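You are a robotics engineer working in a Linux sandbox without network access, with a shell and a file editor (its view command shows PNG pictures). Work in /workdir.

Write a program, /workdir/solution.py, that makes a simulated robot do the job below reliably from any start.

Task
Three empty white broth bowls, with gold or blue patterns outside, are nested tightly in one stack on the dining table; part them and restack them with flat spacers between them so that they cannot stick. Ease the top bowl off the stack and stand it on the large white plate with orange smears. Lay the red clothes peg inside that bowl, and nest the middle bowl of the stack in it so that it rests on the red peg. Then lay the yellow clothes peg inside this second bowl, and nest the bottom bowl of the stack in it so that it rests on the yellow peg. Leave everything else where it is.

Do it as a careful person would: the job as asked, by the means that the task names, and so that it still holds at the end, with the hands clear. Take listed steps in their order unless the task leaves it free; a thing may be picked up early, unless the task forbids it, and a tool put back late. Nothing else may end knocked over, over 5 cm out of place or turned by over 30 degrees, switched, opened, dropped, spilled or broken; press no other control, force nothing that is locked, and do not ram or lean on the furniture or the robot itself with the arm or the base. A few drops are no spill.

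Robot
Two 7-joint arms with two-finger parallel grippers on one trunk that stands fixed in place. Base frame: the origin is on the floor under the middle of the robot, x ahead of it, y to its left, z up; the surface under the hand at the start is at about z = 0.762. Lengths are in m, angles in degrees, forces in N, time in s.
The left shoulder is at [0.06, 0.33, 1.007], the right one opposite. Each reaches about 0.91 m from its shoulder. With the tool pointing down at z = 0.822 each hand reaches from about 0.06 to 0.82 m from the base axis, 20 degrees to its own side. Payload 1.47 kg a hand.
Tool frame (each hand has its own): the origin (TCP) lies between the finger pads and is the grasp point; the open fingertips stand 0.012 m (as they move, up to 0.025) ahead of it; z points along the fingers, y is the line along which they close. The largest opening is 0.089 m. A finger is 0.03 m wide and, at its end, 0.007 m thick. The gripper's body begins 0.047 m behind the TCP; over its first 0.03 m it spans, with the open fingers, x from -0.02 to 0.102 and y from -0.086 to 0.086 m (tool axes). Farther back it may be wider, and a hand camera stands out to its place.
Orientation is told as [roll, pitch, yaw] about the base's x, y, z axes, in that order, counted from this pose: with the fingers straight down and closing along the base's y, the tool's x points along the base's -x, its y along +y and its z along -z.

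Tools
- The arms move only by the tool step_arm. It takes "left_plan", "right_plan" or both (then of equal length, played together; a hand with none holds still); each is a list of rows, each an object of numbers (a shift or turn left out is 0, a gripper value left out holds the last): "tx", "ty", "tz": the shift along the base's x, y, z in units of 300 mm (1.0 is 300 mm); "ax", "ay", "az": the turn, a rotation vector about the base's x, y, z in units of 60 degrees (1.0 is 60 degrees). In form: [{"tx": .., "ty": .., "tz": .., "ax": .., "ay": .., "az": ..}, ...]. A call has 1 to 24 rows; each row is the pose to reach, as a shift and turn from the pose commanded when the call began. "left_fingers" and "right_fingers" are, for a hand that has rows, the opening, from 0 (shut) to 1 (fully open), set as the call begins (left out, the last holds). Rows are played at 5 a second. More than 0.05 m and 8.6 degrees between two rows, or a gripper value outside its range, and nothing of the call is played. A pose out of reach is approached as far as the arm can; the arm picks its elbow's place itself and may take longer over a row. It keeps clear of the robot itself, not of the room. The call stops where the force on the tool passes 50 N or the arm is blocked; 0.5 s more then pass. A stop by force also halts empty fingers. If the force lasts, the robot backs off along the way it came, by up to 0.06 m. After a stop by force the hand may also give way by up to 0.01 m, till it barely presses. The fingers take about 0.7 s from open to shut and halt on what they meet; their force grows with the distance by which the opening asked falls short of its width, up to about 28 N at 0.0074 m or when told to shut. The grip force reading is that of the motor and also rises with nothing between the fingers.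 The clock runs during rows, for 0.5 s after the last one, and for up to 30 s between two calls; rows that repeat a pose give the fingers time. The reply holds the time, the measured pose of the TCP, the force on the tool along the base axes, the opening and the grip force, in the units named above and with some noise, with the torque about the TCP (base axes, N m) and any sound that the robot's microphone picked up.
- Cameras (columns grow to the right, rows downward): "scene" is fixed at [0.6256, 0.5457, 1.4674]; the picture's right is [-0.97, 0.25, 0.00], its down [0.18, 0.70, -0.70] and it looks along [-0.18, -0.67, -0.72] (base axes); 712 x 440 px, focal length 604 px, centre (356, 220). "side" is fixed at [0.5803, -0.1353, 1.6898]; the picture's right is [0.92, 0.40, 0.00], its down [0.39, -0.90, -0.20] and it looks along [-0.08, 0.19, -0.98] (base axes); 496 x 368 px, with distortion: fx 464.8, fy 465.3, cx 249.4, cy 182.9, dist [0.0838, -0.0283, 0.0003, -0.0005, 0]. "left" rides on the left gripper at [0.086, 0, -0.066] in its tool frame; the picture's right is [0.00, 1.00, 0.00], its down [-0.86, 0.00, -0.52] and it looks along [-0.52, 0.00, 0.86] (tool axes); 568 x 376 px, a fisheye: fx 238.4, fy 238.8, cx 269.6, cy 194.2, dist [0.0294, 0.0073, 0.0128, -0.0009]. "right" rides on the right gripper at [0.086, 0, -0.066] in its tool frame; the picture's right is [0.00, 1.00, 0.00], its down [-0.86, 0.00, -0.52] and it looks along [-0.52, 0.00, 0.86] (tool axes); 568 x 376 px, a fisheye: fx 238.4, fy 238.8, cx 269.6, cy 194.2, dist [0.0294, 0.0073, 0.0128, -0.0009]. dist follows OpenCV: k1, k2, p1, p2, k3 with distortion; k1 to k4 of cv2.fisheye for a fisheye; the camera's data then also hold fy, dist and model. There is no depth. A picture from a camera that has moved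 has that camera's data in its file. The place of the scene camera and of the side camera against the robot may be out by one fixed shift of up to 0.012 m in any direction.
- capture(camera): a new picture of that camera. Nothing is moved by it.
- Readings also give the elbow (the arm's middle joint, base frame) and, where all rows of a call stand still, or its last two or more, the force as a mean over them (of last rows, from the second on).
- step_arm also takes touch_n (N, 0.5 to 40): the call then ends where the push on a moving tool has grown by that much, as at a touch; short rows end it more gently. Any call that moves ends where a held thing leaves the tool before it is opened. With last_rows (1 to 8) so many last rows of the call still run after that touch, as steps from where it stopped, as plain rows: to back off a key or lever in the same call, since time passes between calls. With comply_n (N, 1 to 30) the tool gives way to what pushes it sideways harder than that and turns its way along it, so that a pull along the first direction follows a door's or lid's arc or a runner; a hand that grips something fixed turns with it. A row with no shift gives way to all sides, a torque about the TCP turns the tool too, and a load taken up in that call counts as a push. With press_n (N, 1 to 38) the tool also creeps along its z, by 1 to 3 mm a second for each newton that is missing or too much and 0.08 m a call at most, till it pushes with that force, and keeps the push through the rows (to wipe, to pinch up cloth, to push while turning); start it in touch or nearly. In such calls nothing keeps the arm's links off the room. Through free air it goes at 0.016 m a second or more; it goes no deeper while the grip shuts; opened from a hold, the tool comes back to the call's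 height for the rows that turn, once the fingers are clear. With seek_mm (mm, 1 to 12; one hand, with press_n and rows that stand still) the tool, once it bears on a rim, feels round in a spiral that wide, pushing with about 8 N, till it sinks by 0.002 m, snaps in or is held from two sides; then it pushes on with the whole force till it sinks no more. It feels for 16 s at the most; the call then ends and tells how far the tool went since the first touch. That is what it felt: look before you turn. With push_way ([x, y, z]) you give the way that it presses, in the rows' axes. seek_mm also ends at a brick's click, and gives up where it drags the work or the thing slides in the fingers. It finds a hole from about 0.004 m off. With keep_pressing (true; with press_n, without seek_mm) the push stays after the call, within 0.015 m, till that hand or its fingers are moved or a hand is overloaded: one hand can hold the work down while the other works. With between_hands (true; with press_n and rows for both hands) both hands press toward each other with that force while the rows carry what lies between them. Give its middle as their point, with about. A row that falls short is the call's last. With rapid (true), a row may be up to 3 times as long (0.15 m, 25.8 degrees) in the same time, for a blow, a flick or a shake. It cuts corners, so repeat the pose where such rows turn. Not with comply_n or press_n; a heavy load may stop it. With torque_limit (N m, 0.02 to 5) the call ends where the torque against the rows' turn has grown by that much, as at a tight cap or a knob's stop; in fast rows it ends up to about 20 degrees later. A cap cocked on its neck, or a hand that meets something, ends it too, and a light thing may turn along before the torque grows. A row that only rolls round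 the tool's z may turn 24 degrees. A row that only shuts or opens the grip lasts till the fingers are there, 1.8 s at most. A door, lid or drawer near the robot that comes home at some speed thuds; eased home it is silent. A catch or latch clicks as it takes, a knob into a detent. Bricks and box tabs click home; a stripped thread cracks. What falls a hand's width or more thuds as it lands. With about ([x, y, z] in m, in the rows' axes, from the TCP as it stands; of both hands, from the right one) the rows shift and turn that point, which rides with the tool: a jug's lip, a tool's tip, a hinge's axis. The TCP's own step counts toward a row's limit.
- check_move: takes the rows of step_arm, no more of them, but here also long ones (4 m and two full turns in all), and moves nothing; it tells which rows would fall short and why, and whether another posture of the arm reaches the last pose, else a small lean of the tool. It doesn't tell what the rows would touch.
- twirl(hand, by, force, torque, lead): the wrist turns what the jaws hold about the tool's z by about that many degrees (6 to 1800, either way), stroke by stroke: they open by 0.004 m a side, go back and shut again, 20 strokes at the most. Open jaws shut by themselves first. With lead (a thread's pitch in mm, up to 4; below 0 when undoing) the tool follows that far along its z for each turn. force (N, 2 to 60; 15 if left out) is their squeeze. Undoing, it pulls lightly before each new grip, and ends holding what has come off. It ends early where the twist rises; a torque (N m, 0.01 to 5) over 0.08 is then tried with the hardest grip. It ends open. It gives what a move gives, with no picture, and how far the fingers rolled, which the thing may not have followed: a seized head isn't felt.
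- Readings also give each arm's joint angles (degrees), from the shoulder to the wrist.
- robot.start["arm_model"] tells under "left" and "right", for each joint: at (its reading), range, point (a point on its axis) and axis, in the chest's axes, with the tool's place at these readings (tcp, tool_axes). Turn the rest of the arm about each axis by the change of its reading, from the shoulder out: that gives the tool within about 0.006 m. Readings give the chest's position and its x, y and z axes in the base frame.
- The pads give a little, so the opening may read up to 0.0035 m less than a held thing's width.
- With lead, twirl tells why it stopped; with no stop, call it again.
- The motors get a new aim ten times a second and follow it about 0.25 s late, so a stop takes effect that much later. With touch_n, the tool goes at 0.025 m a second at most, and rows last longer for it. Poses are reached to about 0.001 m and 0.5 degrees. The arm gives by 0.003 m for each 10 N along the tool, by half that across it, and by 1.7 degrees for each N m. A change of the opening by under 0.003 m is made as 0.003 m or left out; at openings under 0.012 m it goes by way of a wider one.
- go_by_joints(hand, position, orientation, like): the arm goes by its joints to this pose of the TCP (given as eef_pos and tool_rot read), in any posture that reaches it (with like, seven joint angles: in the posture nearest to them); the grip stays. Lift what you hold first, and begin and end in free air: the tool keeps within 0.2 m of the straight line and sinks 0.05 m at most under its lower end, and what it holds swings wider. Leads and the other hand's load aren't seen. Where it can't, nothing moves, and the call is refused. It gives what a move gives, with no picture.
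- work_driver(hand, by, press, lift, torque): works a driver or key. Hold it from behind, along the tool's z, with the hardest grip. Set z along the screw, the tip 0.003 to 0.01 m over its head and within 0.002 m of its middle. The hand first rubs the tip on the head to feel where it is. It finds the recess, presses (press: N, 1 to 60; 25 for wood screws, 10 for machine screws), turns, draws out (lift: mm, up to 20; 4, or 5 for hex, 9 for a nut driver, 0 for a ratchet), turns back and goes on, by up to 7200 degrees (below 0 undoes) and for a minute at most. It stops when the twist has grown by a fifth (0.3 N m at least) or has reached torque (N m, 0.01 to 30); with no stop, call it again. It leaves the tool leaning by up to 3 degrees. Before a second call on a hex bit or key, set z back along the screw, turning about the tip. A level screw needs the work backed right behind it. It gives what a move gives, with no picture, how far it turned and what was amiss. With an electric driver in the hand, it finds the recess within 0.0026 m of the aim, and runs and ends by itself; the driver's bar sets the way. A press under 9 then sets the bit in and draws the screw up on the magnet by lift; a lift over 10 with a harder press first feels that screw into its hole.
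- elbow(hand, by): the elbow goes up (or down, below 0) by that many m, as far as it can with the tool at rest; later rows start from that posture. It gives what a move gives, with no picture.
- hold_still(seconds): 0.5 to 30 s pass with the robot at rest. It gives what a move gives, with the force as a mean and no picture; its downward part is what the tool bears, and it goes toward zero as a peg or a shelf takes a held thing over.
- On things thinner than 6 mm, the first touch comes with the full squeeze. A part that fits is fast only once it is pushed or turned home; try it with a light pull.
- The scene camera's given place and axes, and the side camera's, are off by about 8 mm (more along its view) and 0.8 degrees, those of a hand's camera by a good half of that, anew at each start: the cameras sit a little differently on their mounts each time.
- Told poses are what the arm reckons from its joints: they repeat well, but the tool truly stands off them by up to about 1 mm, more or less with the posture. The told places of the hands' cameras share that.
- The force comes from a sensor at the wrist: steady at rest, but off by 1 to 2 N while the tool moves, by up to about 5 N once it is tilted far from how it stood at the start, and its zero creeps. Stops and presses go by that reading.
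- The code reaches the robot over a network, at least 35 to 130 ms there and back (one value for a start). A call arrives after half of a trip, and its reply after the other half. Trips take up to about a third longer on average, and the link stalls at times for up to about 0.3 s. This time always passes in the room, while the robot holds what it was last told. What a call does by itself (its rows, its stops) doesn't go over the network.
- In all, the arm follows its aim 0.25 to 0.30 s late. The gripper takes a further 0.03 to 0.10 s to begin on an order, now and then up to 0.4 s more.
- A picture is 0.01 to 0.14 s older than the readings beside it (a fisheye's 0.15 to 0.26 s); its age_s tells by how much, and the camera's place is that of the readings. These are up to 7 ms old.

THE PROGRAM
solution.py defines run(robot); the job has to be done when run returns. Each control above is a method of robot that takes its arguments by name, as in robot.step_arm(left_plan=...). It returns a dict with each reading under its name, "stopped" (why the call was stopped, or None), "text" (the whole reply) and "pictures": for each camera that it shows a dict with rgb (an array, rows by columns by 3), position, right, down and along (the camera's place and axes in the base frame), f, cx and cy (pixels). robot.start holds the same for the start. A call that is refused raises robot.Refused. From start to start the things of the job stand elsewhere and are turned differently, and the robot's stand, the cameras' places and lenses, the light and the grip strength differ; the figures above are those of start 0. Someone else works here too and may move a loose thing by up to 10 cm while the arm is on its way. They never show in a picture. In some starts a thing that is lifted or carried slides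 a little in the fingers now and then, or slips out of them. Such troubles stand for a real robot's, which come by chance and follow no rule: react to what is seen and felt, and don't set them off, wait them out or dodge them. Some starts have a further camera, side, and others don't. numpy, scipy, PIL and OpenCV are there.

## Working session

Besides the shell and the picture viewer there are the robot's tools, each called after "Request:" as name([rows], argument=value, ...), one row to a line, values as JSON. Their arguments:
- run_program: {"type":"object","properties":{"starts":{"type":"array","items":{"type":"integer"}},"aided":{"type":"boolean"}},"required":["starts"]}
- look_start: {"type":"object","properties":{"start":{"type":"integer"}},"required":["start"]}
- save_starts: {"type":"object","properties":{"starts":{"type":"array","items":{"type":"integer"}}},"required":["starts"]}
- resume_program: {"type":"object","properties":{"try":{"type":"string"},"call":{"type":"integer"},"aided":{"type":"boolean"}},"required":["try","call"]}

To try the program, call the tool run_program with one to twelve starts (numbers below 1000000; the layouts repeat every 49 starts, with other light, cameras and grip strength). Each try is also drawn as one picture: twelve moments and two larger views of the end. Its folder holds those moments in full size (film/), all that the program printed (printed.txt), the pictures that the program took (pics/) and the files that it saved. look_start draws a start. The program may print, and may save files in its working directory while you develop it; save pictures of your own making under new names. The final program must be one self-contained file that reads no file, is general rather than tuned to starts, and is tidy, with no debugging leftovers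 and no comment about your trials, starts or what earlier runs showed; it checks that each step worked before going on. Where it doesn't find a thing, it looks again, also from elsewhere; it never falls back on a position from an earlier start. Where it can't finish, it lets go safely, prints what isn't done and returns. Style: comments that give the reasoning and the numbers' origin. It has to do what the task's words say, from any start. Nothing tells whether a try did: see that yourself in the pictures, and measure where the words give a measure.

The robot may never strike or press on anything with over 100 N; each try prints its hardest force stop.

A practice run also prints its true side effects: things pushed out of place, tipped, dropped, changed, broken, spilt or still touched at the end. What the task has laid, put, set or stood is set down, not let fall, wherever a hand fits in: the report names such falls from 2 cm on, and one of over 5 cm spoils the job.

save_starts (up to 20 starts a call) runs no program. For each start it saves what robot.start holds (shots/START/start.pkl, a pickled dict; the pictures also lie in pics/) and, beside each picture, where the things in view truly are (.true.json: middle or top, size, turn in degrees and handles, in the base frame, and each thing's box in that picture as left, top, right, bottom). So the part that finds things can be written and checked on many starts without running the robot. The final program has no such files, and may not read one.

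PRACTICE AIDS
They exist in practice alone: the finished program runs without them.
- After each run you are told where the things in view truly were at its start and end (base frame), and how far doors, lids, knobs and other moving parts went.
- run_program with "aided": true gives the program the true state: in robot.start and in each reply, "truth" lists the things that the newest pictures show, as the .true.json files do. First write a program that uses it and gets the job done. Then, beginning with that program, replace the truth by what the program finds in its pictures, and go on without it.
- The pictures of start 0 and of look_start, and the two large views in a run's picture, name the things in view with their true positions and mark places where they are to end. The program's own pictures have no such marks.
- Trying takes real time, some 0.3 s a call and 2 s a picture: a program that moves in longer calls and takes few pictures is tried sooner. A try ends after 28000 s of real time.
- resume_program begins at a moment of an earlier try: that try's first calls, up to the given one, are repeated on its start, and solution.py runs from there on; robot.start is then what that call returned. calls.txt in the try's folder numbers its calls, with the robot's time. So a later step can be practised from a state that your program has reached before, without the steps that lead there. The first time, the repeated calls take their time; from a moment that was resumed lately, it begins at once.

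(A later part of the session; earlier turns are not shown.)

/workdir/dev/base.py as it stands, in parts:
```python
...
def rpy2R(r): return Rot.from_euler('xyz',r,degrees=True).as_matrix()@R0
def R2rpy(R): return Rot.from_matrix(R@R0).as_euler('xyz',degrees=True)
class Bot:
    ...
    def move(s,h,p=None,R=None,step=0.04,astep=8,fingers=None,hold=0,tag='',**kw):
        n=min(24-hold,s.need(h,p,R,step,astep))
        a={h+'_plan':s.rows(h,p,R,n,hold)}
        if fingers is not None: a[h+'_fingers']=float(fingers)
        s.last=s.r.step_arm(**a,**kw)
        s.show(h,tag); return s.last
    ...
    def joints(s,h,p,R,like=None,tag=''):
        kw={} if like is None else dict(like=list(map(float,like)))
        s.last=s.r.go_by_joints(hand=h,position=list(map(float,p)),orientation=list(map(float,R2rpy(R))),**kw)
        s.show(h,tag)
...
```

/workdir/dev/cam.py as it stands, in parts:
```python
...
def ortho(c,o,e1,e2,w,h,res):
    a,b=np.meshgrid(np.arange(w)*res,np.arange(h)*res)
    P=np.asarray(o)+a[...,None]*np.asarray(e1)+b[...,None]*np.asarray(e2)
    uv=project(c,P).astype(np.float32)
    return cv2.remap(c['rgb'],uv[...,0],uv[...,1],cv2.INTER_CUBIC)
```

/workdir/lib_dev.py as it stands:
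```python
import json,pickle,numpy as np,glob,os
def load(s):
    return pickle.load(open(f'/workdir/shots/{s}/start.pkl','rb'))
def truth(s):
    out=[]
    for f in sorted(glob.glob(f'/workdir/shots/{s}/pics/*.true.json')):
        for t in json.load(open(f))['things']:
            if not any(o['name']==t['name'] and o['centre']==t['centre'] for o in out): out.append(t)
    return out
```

View /tmp/a.png

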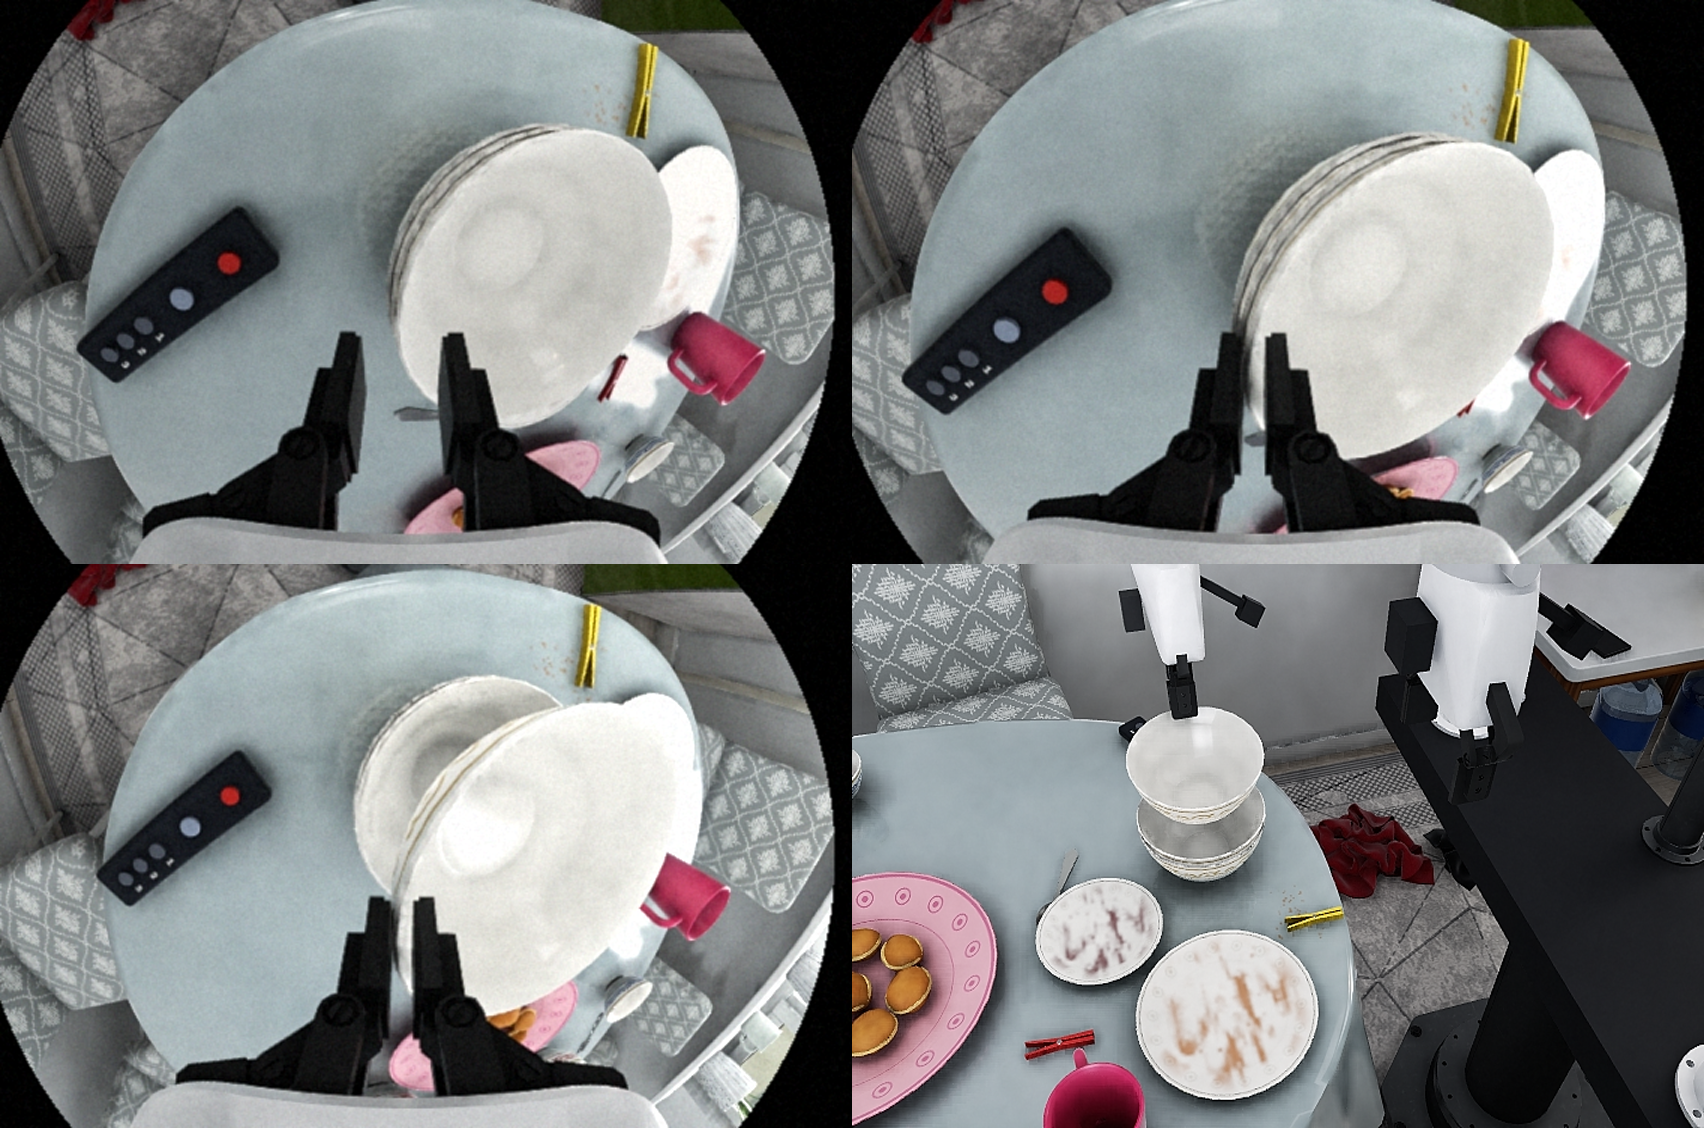

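```bash
cd /workdir; cat > dev/kin.py <<'E'
import numpy as np
from scipy.spatial.transform import Rotation as Rot
class Arm:
    def __init__(s,start,h):
        m=start['arm_model'][h]
        C=np.array(start['chest axes']).T; o=np.array(start['chest position'])
        s.at=np.radians(m['at']); s.rng=np.radians(m['range'])
        s.pt=np.array(m['point'])@C.T+o; s.ax=np.array(m['axis'])@C.T
        s.ax/=np.linalg.norm(s.ax,axis=1)[:,None]
        s.tcp=C@np.array(m['tcp'])+o
        u,_,vt=np.linalg.svd(C@np.array(m['tool_axes']).T); s.R=u@vt
    def fk(s,q):
        q=np.atleast_2d(q); n=len(q)
        R=np.broadcast_to(np.eye(3),(n,3,3)); t=np.zeros((n,3)); P=[];A=[]
        for j in range(7):
            P.append(R@s.pt[j]+t); A.append(R@s.ax[j])
            Rj=Rot.from_rotvec(np.outer(q[:,j]-s.at[j],s.ax[j])).as_matrix()
            R2=R@Rj; t=P[-1]-R2@s.pt[j]; R=R2
        return R@s.tcp+t, R@s.R, np.stack(P,1), np.stack(A,1)
    def ik(s,p,R,q0,it=60,margin=np.radians(3)):
        p=np.atleast_2d(p); n=len(p); R=np.broadcast_to(R,(n,3,3)); q=np.array(np.broadcast_to(q0,(n,7)))
        for i in range(it):
            pp,RR,P,A=s.fk(q)
            e=np.c_[p-pp,0.3*Rot.from_matrix(R@RR.transpose(0,2,1)).as_rotvec()]
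            J=np.concatenate([np.cross(A,pp[:,None]-P),0.3*A],2).transpose(0,2,1)
            nn=np.linalg.norm(e,axis=1); e=e*np.minimum(1,0.1/np.maximum(nn,1e-9))[:,None]
            dq=(J.transpose(0,2,1)@np.linalg.solve(J@J.transpose(0,2,1)+(1e-4+0.05*np.minimum(nn,0.1))[:,None,None]*np.eye(6),e[...,None]))[...,0]
            q=np.clip(q+dq,s.rng[:,0]+margin,s.rng[:,1]-margin)
        return q,nn
E
python3 -c "
import sys; sys.path.insert(0,'dev')
from kin import *; from lib_dev import *
from base import *
st=load(0); a=Arm(st,'left'); r=Arm(st,'right')
np.set_printoptions(precision=4,suppress=True)
print(r.fk(np.radians([17.2, 30.3, -11.2, 87.2, 6.4, 63.2, -175.5]))[:2])
for arm in (a,r):
  for q in ([0,0,0,0,0,0,0],[0,30,0,90,0,60,0]):
    o=arm.fk(np.radians(q)); print(o[0],R2rpy(o[1][0]),o[2][0],o[3][0],sep='\n')
for s in range(49):
    T=truth(s); pg=[t for t in T if t['name']=='clothes peg']; pl=[t for t in T if t['name']=='plate'][0]
    red=max(pg,key=lambda t:t['centre'][0]+t['centre'][1]); c=np.array(red['centre'][:2]); d=c-[0.06,0.33]
    rot=Rot.from_euler('z',pl['yaw']+90,degrees=True).as_matrix()[:2,:2]
    mug=np.array(pl['centre'][:2])+rot@[0.143,0.102]; e=d/np.linalg.norm(d); m=mug-c
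    rel=(red['yaw']+90-np.degrees(np.arctan2(d[1],d[0]))+90)%180-90
    print(s,c,'D=%.3f'%np.linalg.norm(d),'axis rel %.0f'%rel,'mug back %.3f left %.3f'%(-m@e,m@[-e[1],e[0]]), np.round(load(s)['left_joint angles']), np.round(load(s)['right_joint angles']))
"
```

```text
(array([[ 0.6606, -0.2409,  0.901 ]]), array([[[-1.    , -0.0013, -0.0014],
        [-0.0013,  1.    ,  0.0014],
        [ 0.0014,  0.0014, -1.    ]]]))
[[-0.041   0.3299  1.8894]]
[179.9941  -0.0036  -0.0171]
[[ 0.0601  0.3298  1.007 ]
 [ 0.0601  0.3298  1.007 ]
 [ 0.06    0.3298  1.3001]
 [ 0.1125  0.3298  1.3001]
 [ 0.0351  0.3298  1.6426]
 [ 0.0351  0.3298  1.6426]
 [-0.0409  0.3299  1.7396]]
[[ 0.      0.     -1.    ]
 [ 0.0002  1.      0.    ]
 [ 0.      0.     -1.    ]
 [ 0.0004  1.     -0.    ]
 [ 0.     -0.0001 -1.    ]
 [ 0.0004  1.     -0.0001]
 [ 0.0001 -0.0001 -1.    ]]
[[0.6634 0.3296 0.8836]]
[  0.0054   0.0036 179.9798]
[[0.0601 0.3298 1.007 ]
 [0.0601 0.3298 1.007 ]
 [0.2066 0.3298 1.2608]
 [0.252  0.3297 1.2346]
 [0.5874 0.3297 1.1304]
 [0.5874 0.3297 1.1304]
 [0.6634 0.3296 1.0334]]
[[ 0.      0.     -1.    ]
 [ 0.0002  1.      0.    ]
 [-0.5     0.0001 -0.866 ]
 [ 0.0003  1.     -0.0001]
 [-0.866   0.0003  0.5   ]
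 [ 0.0003  1.     -0.0001]
 [-0.0001  0.0001  1.    ]]
[[-0.0413 -0.3302  1.8894]]
[179.9987  -0.0079  -0.0158]
[[ 0.0599 -0.3302  1.007 ]
 [ 0.0599 -0.3302  1.007 ]
 [ 0.0599 -0.3303  1.3   ]
 [ 0.1123 -0.3302  1.3   ]
 [ 0.0349 -0.3303  1.6426]
 [ 0.0349 -0.3303  1.6426]
 [-0.0412 -0.3302  1.7396]]
[[ 0.      0.      1.    ]
 [ 0.0003  1.      0.    ]
 [-0.     -0.0001  1.    ]
 [ 0.0003  1.      0.    ]
 [-0.0001 -0.0001  1.    ]
 [ 0.0003  1.      0.    ]
 [-0.0001  0.      1.    ]]
[[ 0.6634 -0.3304  0.8836]]
[ -0.0023   0.0079 179.9806]
[[ 0.0599 -0.3302  1.007 ]
 [ 0.0599 -0.3302  1.007 ]
 [ 0.2064 -0.3303  1.2608]
 [ 0.2518 -0.3303  1.2346]
 [ 0.5872 -0.3304  1.1304]
 [ 0.5872 -0.3304  1.1304]
 [ 0.6633 -0.3304  1.0334]]
[[ 0.      0.      1.    ]
 [ 0.0003  1.      0.    ]
 [ 0.5    -0.0002  0.866 ]
 [ 0.0003  1.      0.    ]
 [ 0.8661 -0.0003 -0.4999]
 [ 0.0003  1.      0.    ]
 [ 0.0001  0.     -1.    ]]
0 [0.742 0.092] D=0.722 axis rel 17 mug back 0.075 left 0.096 [  61.  -23.  -22.  116.   -8.   85. -139.] [  84.  -25.  -49.  115.  -19.   83. -140.]
1 [0.88  0.259] D=0.823 axis rel -83 mug back 0.122 left -0.063 [  67.  -19.  -44.  113.  -13.   81. -154.] [  80.  -33.  -48.  124.  -24.   81. -138.]
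2 [0.781 0.081] D=0.763 axis rel 29 mug back 0.068 left 0.110 [  38.  -18.  -14.  115.   -4.   82. -155.] [  79.  -33.  -48.  126.  -24.   79. -138.]
3 [0.721 0.091] D=0.703 axis rel -19 mug back 0.056 left 0.103 [  61.  -26.  -23.  121.  -10.   83. -138.] [  77.  -37.  -43.  119.  -24.   90. -139.]
4 [0.921 0.188] D=0.873 axis rel 67 mug back 0.169 left -0.009 [  40.  -14.  -14.  117.   -4.   77. -153.] [  80.  -31.  -50.  127.  -24.   75. -138.]
5 [0.857 0.218] D=0.805 axis rel 85 mug back 0.101 left -0.025 [  37.  -22.  -15.  121.   -6.   80. -156.] [  56.  -11.  -26.  113.   -5.   77. -149.]
6 [0.75 0.1 ] D=0.727 axis rel 18 mug back 0.031 left 0.102 [  58.  -10.  -28.  114.   -5.   75. -148.] [  90.  -35.  -62.  126.  -31.   75. -138.]
7 [0.742 0.149] D=0.706 axis rel 26 mug back 0.065 left 0.094 [  38.  -20.  -16.  127.   -6.   73. -155.] [  48.  -19.  -11.  116.   -4.   82. -142.]
8 [0.796 0.091] D=0.774 axis rel 38 mug back 0.077 left 0.097 [  38.  -20.  -16.  126.   -6.   74. -155.] [  80.  -32.  -46.  118.  -22.   85. -139.]
9 [0.797 0.1  ] D=0.772 axis rel 19 mug back 0.074 left 0.089 [  39.  -14.  -14.  126.   -4.   68. -154.] [  84.  -27.  -50.  119.  -21.   80. -139.]
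10 [0.874 0.262] D=0.817 axis rel -60 mug back 0.120 left -0.015 [-96. -30.  81. 105.  30.  81. 159.] [  82.  -28.  -47.  116.  -21.   85. -139.]
11 [0.814 0.214] D=0.763 axis rel -45 mug back 0.109 left -0.024 [  39.  -12.  -13.  125.   -3.   66. -153.] [  85.  -23.  -50.  113.  -18.   83. -140.]
12 [0.781 0.088] D=0.761 axis rel -48 mug back 0.064 left 0.104 [  39.  -18.  -15.  125.   -5.   72. -154.] [ 116.  -43.  -89.  100.  -43.   83. -146.]
13 [0.714 0.078] D=0.701 axis rel -4 mug back 0.057 left 0.116 [  41.   -7.  -12.  113.   -2.   74. -150.] [  64.  -30.  -25.  122.  -12.   87. -138.]
14 [0.87  0.251] D=0.814 axis rel -3 mug back 0.112 left -0.055 [  40.  -12.  -13.  118.   -3.   73. -152.] [  59.  -27.  -21.  121.  -10.   84. -140.]
15 [0.831 0.299] D=0.772 axis rel 21 mug back 0.126 left -0.047 [  58.  -30.  -22.  121.  -11.   88. -140.] [  85.  -25.  -50.  116.  -19.   80. -139.]
16 [0.891 0.291] D=0.832 axis rel 67 mug back 0.136 left -0.040 [  36.  -24.  -15.  121.   -6.   83. -157.] [  55.  -10.  -26.  118.   -4.   71. -149.]
17 [0.786 0.252] D=0.730 axis rel 78 mug back 0.078 left -0.054 [  70.  -25.  -50.  118.  -19.   79. -153.] [  83.  -17.  -51.  120.  -14.   72. -142.]
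18 [0.834 0.235] D=0.780 axis rel -32 mug back 0.127 left -0.044 [ 101.  -32.  -72.  117.  -31.   76. -140.] [  63.  -31.  -25.  121.  -13.   88. -138.]
19 [0.873 0.296] D=0.814 axis rel 81 mug back 0.118 left -0.044 [  37.  -24.  -16.  124.   -7.   79. -156.] [  81.  -28.  -48.  122.  -22.   78. -139.]
20 [0.859 0.177] D=0.814 axis rel -13 mug back 0.110 left 0.010 [  68.  -20.  -38.  118.  -12.   78. -146.] [  60.  -23.  -22.  118.   -9.   84. -139.]
21 [0.775 0.066] D=0.762 axis rel 12 mug back 0.069 left 0.125 [  60.  -20.  -21.  115.   -7.   84. -139.] [  79.  -35.  -46.  123.  -24.   83. -139.]
22 [0.838 0.076] D=0.818 axis rel 9 mug back -0.084 left -0.086 [  50.  -14.  -23.  115.   -6.   78. -150.] [  88.  -45.  -46.  118.  -31.   96. -132.]
23 [0.92  0.281] D=0.861 axis rel -26 mug back 0.165 left -0.033 [  38.  -20.  -15.  120.   -5.   79. -155.] [  83.  -19.  -51.  122.  -16.   71. -141.]
24 [0.906 0.268] D=0.848 axis rel -68 mug back 0.148 left -0.072 [  40.  -14.  -14.  117.   -4.   77. -153.] [  83.  -17.  -51.  120.  -14.   72. -142.]
25 [0.862 0.172] D=0.817 axis rel 7 mug back 0.114 left 0.013 [  96.  -25.  -71.  118.  -25.   72. -145.] [  87.  -20.  -65.  119.  -19.   71. -150.]
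26 [0.796 0.225] D=0.743 axis rel -43 mug back 0.090 left -0.031 [  40.  -10.  -13.  122.   -2.   67. -152.] [  78.  -37.  -46.  125.  -26.   83. -138.]
27 [0.918 0.19 ] D=0.869 axis rel 89 mug back 0.166 left -0.010 [  61.  -26.  -23.  118.  -10.   86. -139.] [  79.  -34.  -46.  121.  -24.   84. -139.]
28 [0.783 0.087] D=0.763 axis rel 17 mug back 0.067 left 0.104 [  38.  -18.  -16.  126.   -5.   72. -155.] [  86.  -22.  -52.  116.  -18.   78. -140.]
29 [0.855 0.303] D=0.795 axis rel -56 mug back 0.100 left -0.049 [  39.  -16.  -14.  115.   -4.   81. -154.] [  82.  -27.  -49.  121.  -20.   79. -140.]
30 [0.835 0.146] D=0.797 axis rel -83 mug back 0.094 left 0.040 [  79.  -20.  -57.  120.  -18.   72. -151.] [  83.  -20.  -52.  124.  -17.   69. -141.]
31 [0.818 0.201] D=0.769 axis rel -14 mug back 0.114 left -0.013 [  79.  -23.  -56.  123.  -20.   72. -148.] [  84.  -17.  -52.  123.  -14.   68. -142.]
32 [0.873 0.22 ] D=0.820 axis rel -35 mug back 0.117 left -0.029 [  37.  -23.  -16.  122.   -6.   81. -156.] [  81.  -31.  -48.  120.  -22.   82. -139.]
33 [0.609 0.289] D=0.551 axis rel -3 mug back -0.146 left -0.021 [  39.  -19.  -15.  123.   -5.   76. -155.] [  56.  -11.  -26.  114.   -5.   76. -149.]
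34 [0.764 0.092] D=0.743 axis rel 75 mug back 0.047 left 0.105 [  40.  -12.  -13.  115.   -3.   77. -152.] [  60.  -32.  -23.  122.  -12.   88. -139.]
35 [0.872 0.234] D=0.818 axis rel -87 mug back 0.115 left -0.041 [  41.  -11.  -13.  115.   -3.   76. -152.] [  79.  -36.  -47.  127.  -26.   80. -138.]
36 [0.763 0.139] D=0.728 axis rel 66 mug back 0.089 left 0.098 [  40.  -14.  -14.  122.   -4.   71. -153.] [  82.  -28.  -48.  116.  -21.   84. -139.]
37 [0.729 0.163] D=0.690 axis rel -80 mug back 0.084 left 0.024 [  37.  -21.  -15.  118.   -5.   82. -156.] [  80.  -31.  -48.  125.  -23.   78. -139.]
38 [0.886 0.247] D=0.830 axis rel 45 mug back 0.133 left -0.003 [  36.  -27.  -16.  125.   -7.   81. -158.] [  56.  -11.  -26.  113.   -5.   77. -149.]
39 [0.858 0.249] D=0.802 axis rel -47 mug back 0.105 left -0.003 [  38.  -19.  -16.  127.   -5.   71. -155.] [ -60.   36.   90.  104.  -37.   78. -141.]
40 [0.918 0.247] D=0.862 axis rel -12 mug back 0.160 left -0.056 [  39.  -16.  -15.  124.   -4.   71. -154.] [  83.  -23.  -52.  126.  -19.   70. -140.]
41 [0.624 0.272] D=0.567 axis rel -73 mug back -0.085 left -0.057 [  40.  -15.  -14.  120.   -4.   74. -153.] [  78.  -35.  -44.  120.  -24.   87. -139.]
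42 [0.75 0.1 ] D=0.727 axis rel 18 mug back 0.031 left 0.102 [  35.  -16.  -16.  125.   -4.   70. -159.] [  95.  -45.  -66.  121.  -41.   83. -136.]
43 [0.88  0.187] D=0.832 axis rel -42 mug back 0.129 left -0.002 [ 103.  -32.  -74.  117.  -32.   75. -139.] [  83.  -28.  -48.  117.  -20.   83. -139.]
44 [0.856 0.231] D=0.802 axis rel 81 mug back 0.149 left -0.043 [  38.  -20.  -16.  128.   -6.   71. -155.] [  98.  -36.  -72.  112.  -34.   82. -144.]
45 [0.756 0.08 ] D=0.740 axis rel 48 mug back 0.046 left 0.119 [  39.  -15.  -14.  122.   -4.   72. -153.] [  98.  -31.  -65.  121.  -29.   75. -136.]
46 [0.854 0.19 ] D=0.806 axis rel -89 mug back 0.102 left -0.001 [  40.  -13.  -14.  118.   -3.   74. -152.] [  81.  -30.  -47.  117.  -21.   85. -139.]
47 [0.688 0.172] D=0.648 axis rel 17 mug back 0.139 left 0.001 [  61.  -28.  -23.  120.  -10.   86. -139.] [  81.  -32.  -47.  121.  -23.   83. -139.]
48 [0.76 0.11] D=0.734 axis rel 7 mug back 0.036 left 0.090 [  40.   -7.  -12.  120.   -2.   66. -150.] [  78.  -36.  -46.  124.  -25.   83. -138.]
```

```bash
cd /workdir; cat > dev/e3.py <<'E'
def run(robot):
    b=Bot(robot); h='left'
    sc=robot.start['pictures']['scene']; print(sc['along'],sc['position'])
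    b.joints('right',[0.35,-0.45,1.05],rpy2R([0,0,-60]))
    # tool lies across the scene camera's view
    al=np.array(sc['along']); z=-np.array(sc['right'])
    if z[0]<0: z=-z
    mid=sc['position']+al*0.5
    print(mid)
    for roll in (0,90,180):
        x=np.cross(al,z); x/=np.linalg.norm(x)
        if x[2]<0: x=-x
        R=np.c_[x,np.cross(z,x),z]@Rot.from_euler('z',roll,degrees=True).as_matrix()
        try: b.joints(h,mid+0.14*z,R,like=[20,0,0,90,0,0,0])
        except robot.Refused as e: print(e); continue
        for f in ((0.3,1.0) if roll==90 else (0.3,)):
            b.move(h,fingers=f,hold=3)
            o=b.r.capture(camera='scene')
            pickle.dump((o,b.last),open(f'hand_{roll}_{f}.pkl','wb'))
E
cat dev/base.py dev/e3.py > solution.py
```

```text
(no output)
```

Request:
run_program(starts=[19])

```text
start 19: the program ran to its end; ended at 25 s after 12 calls; force stops 0; side effects: none; picture: runs/006_start19/film.png
truly, at the start (base frame, m): broth bowl middle [0.59, -0.07, 0.821], turned -90.0 degrees; plate middle [0.61, 0.155, 0.771], turned -90.0 degrees; clothes peg middle [0.873, 0.296, 0.766], turned 169.0 degrees; broth bowl middle [0.59, -0.07, 0.81], turned -90.0 degrees; clothes peg middle [0.48, 0.06, 0.766], turned -90.0 degrees; broth bowl middle [0.59, -0.07, 0.798], turned -90.0 degrees; remote power button middle [0.586, -0.23, 0.781], slid to -0.0 (shut 0.0, open 0.002); remote channel button middle [0.605, -0.266, 0.781], slid to -0.0 (shut 0.0, open 0.002); remote control middle [0.615, -0.285, 0.77], turned 28.0 degrees; mug middle [0.753, 0.257, 0.815], turned -80.0 degrees
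truly, at the end (base frame, m): broth bowl middle [0.59, -0.07, 0.821], turned -90.0 degrees; plate middle [0.61, 0.155, 0.771], turned -90.0 degrees; clothes peg middle [0.873, 0.296, 0.766], turned 169.0 degrees; broth bowl middle [0.59, -0.07, 0.81], turned -90.0 degrees; clothes peg middle [0.48, 0.06, 0.766], turned -90.0 degrees; broth bowl middle [0.59, -0.07, 0.798], turned -90.0 degrees; mug middle [0.753, 0.257, 0.815], turned -80.0 degrees; remote number one button middle [0.62, -0.298, 0.781], slid to -0.0 (shut 0.0, open 0.002); remote number two button middle [0.63, -0.317, 0.781], slid to -0.0 (shut 0.0, open 0.002); remote number three button middle [0.639, -0.336, 0.781], slid to -0.0 (shut 0.0, open 0.002); remote channel button middle [0.605, -0.266, 0.781], slid to -0.0 (shut 0.0, open 0.002); remote control middle [0.615, -0.285, 0.77], turned 28.0 degrees; remote power button middle [0.586, -0.23, 0.781], slid to -0.0 (shut 0.0, open 0.002)
truly, parts that move: remote power button slides from 0 (shut) to 2 (open) mm: -0 at the start, -0 to -0 on the way, -0 at the end; remote channel button slides from 0 (shut) to 2 (open) mm: -0 at the start, -0 to -0 on the way, -0 at the end; remote number one button slides from 0 (shut) to 2 (open) mm: -0 at the start, -0 to -0 on the way, -0 at the end; remote number two button slides from 0 (shut) to 2 (open) mm: -0 at the start, -0 to -0 on the way, -0 at the end; remote number three button slides from 0 (shut) to 2 (open) mm: -0 at the start, -0 to -0 on the way, -0 at the end
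[ 0.2999 -0.8036 -0.5141] [0.3339 0.78   1.3429]
           t=1.6 r p=[0.3497, -0.4504, 1.0505] r=[0.3, 0.2, -60.3] F=[0.3, 0.2, 0.1] T=[-0.03, 0.05, 0.01] w=0.0888 g=0.1 stop=None pics=[] []
[0.48385 0.3782  1.08585]
           t=6.9 l p=[0.6147, 0.4276, 1.0858] r=[-89.8, 58.9, 110.9] F=[-0.2, 0.0, -0.2] T=[0.0, -0.04, -0.04] w=0.0888 g=0.0 stop=None pics=[] []
           t=8.7 l p=[0.6148, 0.4275, 1.0858] r=[-89.8, 58.9, 110.8] F=[-0.2, 0.2, -0.2] T=[0.0, -0.04, -0.06] w=0.0264 g=0.0 stop=None pics=[] []
           t=14.1 l p=[0.6146, 0.4274, 1.0853] r=[-89.9, -31.1, 110.3] F=[0.0, 0.2, 0.1] T=[-0.02, 0.0, -0.04] w=0.0264 g=0.1 stop=None pics=[] []
           t=15.5 l p=[0.6147, 0.4271, 1.0857] r=[-89.9, -31.0, 110.3] F=[0.1, 0.1, 0.0] T=[-0.01, -0.01, -0.03] w=0.0264 g=0.0 stop=None pics=[] []
           t=17.4 l p=[0.6147, 0.4271, 1.0856] r=[-89.9, -31.0, 110.3] F=[0.0, 0.1, 0.1] T=[-0.02, 0.0, -0.04] w=0.0883 g=0.0 stop=None pics=[] []
           t=22.9 l p=[0.6151, 0.4267, 1.0852] r=[90.3, -59.1, -69.8] F=[-0.1, 0.3, -0.1] T=[-0.01, -0.02, -0.06] w=0.0883 g=0.0 stop=None pics=[] []
           t=24.9 l p=[0.615, 0.4267, 1.0856] r=[90.3, -59.1, -69.8] F=[-0.3, 0.1, 0.0] T=[-0.02, -0.02, -0.04] w=0.0264 g=0.1 stop=None pics=[] []
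```

```bash
cd /workdir; cat > dev/v3.py <<'E'
import sys; sys.path.insert(0,'dev')
from kin import *; from lib_dev import *
from base import *; from cam import *
a=Arm(load(19),'left')
ims=[]
for name,ax in (('0_0.3',0),('180_0.3',0),('90_0.3',1),('90_1.0',1)):
    o,L=pickle.load(open(f'runs/006_start19/hand_{name}.pkl','rb')); c=o['pictures']['scene']
    p=np.array(L['left_eef_pos']); R=rpy2R(L['left_tool_rot'])
    res=0.0005
    im=ortho(c,p+R[:,2]*0.05-R[:,ax]*0.13,-R[:,2],R[:,ax],940,520,res)[:,:,::-1].copy()
    for k in range(-4,42,2):
        x=int((0.05+k*0.01)/res); cv2.line(im,(x,0),(x,520),(0,200,0) if k%10 else (0,0,255),1) ; cv2.putText(im,str(k),(x+1,10),0,0.35,(0,255,255))
    for k in range(-12,13,2):
        y=int((0.13+k*0.01)/res); cv2.line(im,(0,y),(940,y),(0,200,0) if k else (0,0,255),1); cv2.putText(im,str(k),(1,y-1),0,0.35,(0,255,255))
    q=np.radians(L['left_joint angles']); _,_,P,A=a.fk(q); print(np.round(np.degrees(q)),(P[0][4]-p)@R,A[0][5]@R,A[0][4]@R)
    w=(P[0][4]-p)@R; cv2.circle(im,(int((0.05-w[2])/res),int((0.13+w[ax])/res)),5,(255,0,0),-1)
    ims.append(im)
cv2.imwrite('/tmp/a.png',np.vstack([np.hstack(ims[:2]),np.hstack(ims[2:])]))
E
PYTHONPATH=. python3 dev/v3.py
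```

```text
Traceback (most recent call last):
  File "/workdir/dev/v3.py", line 3, in <module>
    from base import *; from cam import *
    ^^^^^^^^^^^^^^^^^^
  File "/workdir/dev/base.py", line 1, in <module>
    import numpy as np, cv2, pickle, time
ModuleNotFoundError: No module named 'cv2'
```

View /tmp/a.png

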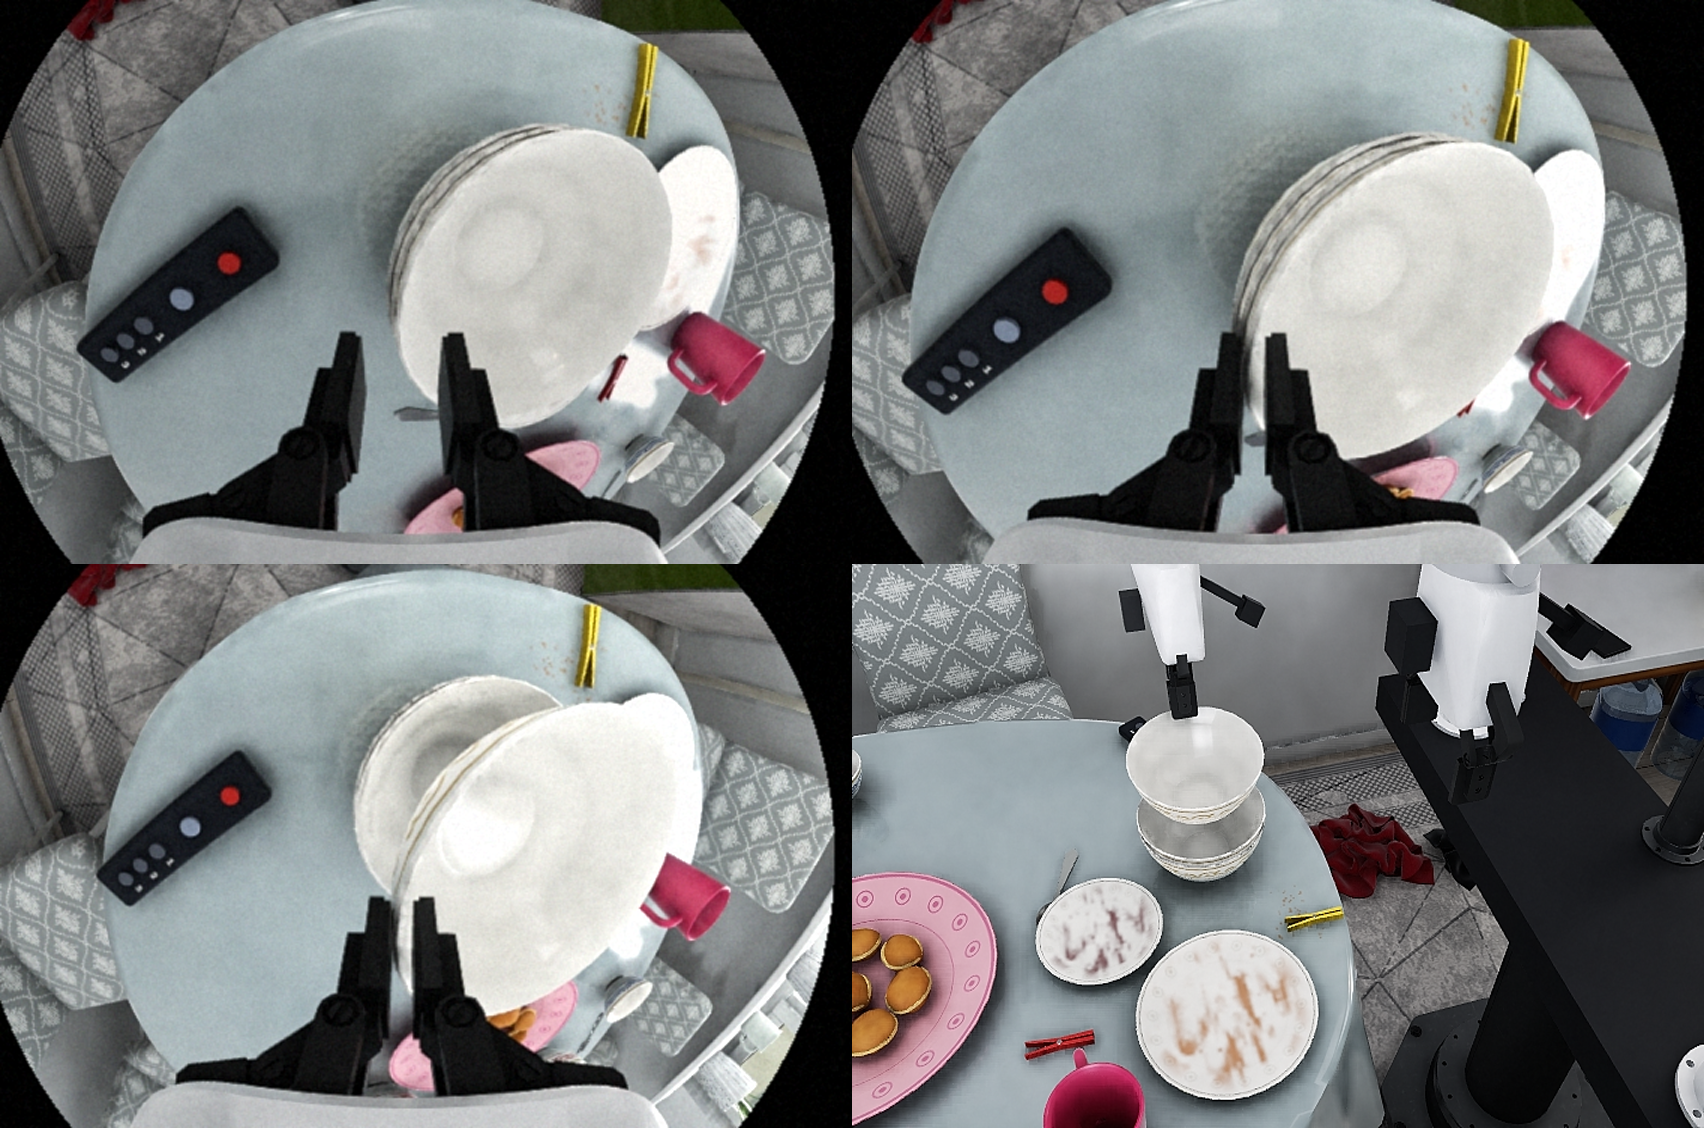

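```bash
cd /workdir; mv lib_dev.py dev/; python3 dev/v3.py
```

```text
[  67.   79. -102.  145.  -15.  -59.   57.] [-0.04125923 -0.06297248 -0.24662066] [ 8.38706340e-01 -5.44583645e-01  5.72990580e-04] [ 0.46555581  0.7164276  -0.51960493]
[114. -42. -99. 139.  24. -80.  99.] [ 0.01125931 -0.07543676 -0.24707437] [0.98815572 0.15344859 0.00134071] [-0.15094115  0.97358454 -0.17131816]
[-111.  -68.   83.  146.   -9.  -57.  -48.] [-0.05020398  0.05626281 -0.24662604] [-7.47179912e-01 -6.64621825e-01 -9.19910859e-05] [ 0.55675521 -0.62585696 -0.54619292]
[-111.  -68.   83.  146.   -9.  -57.  -48.] [-0.05025549  0.05617709 -0.24662619] [-7.47179912e-01 -6.64621825e-01 -9.19910859e-05] [ 0.55675521 -0.62585696 -0.54619292]
```

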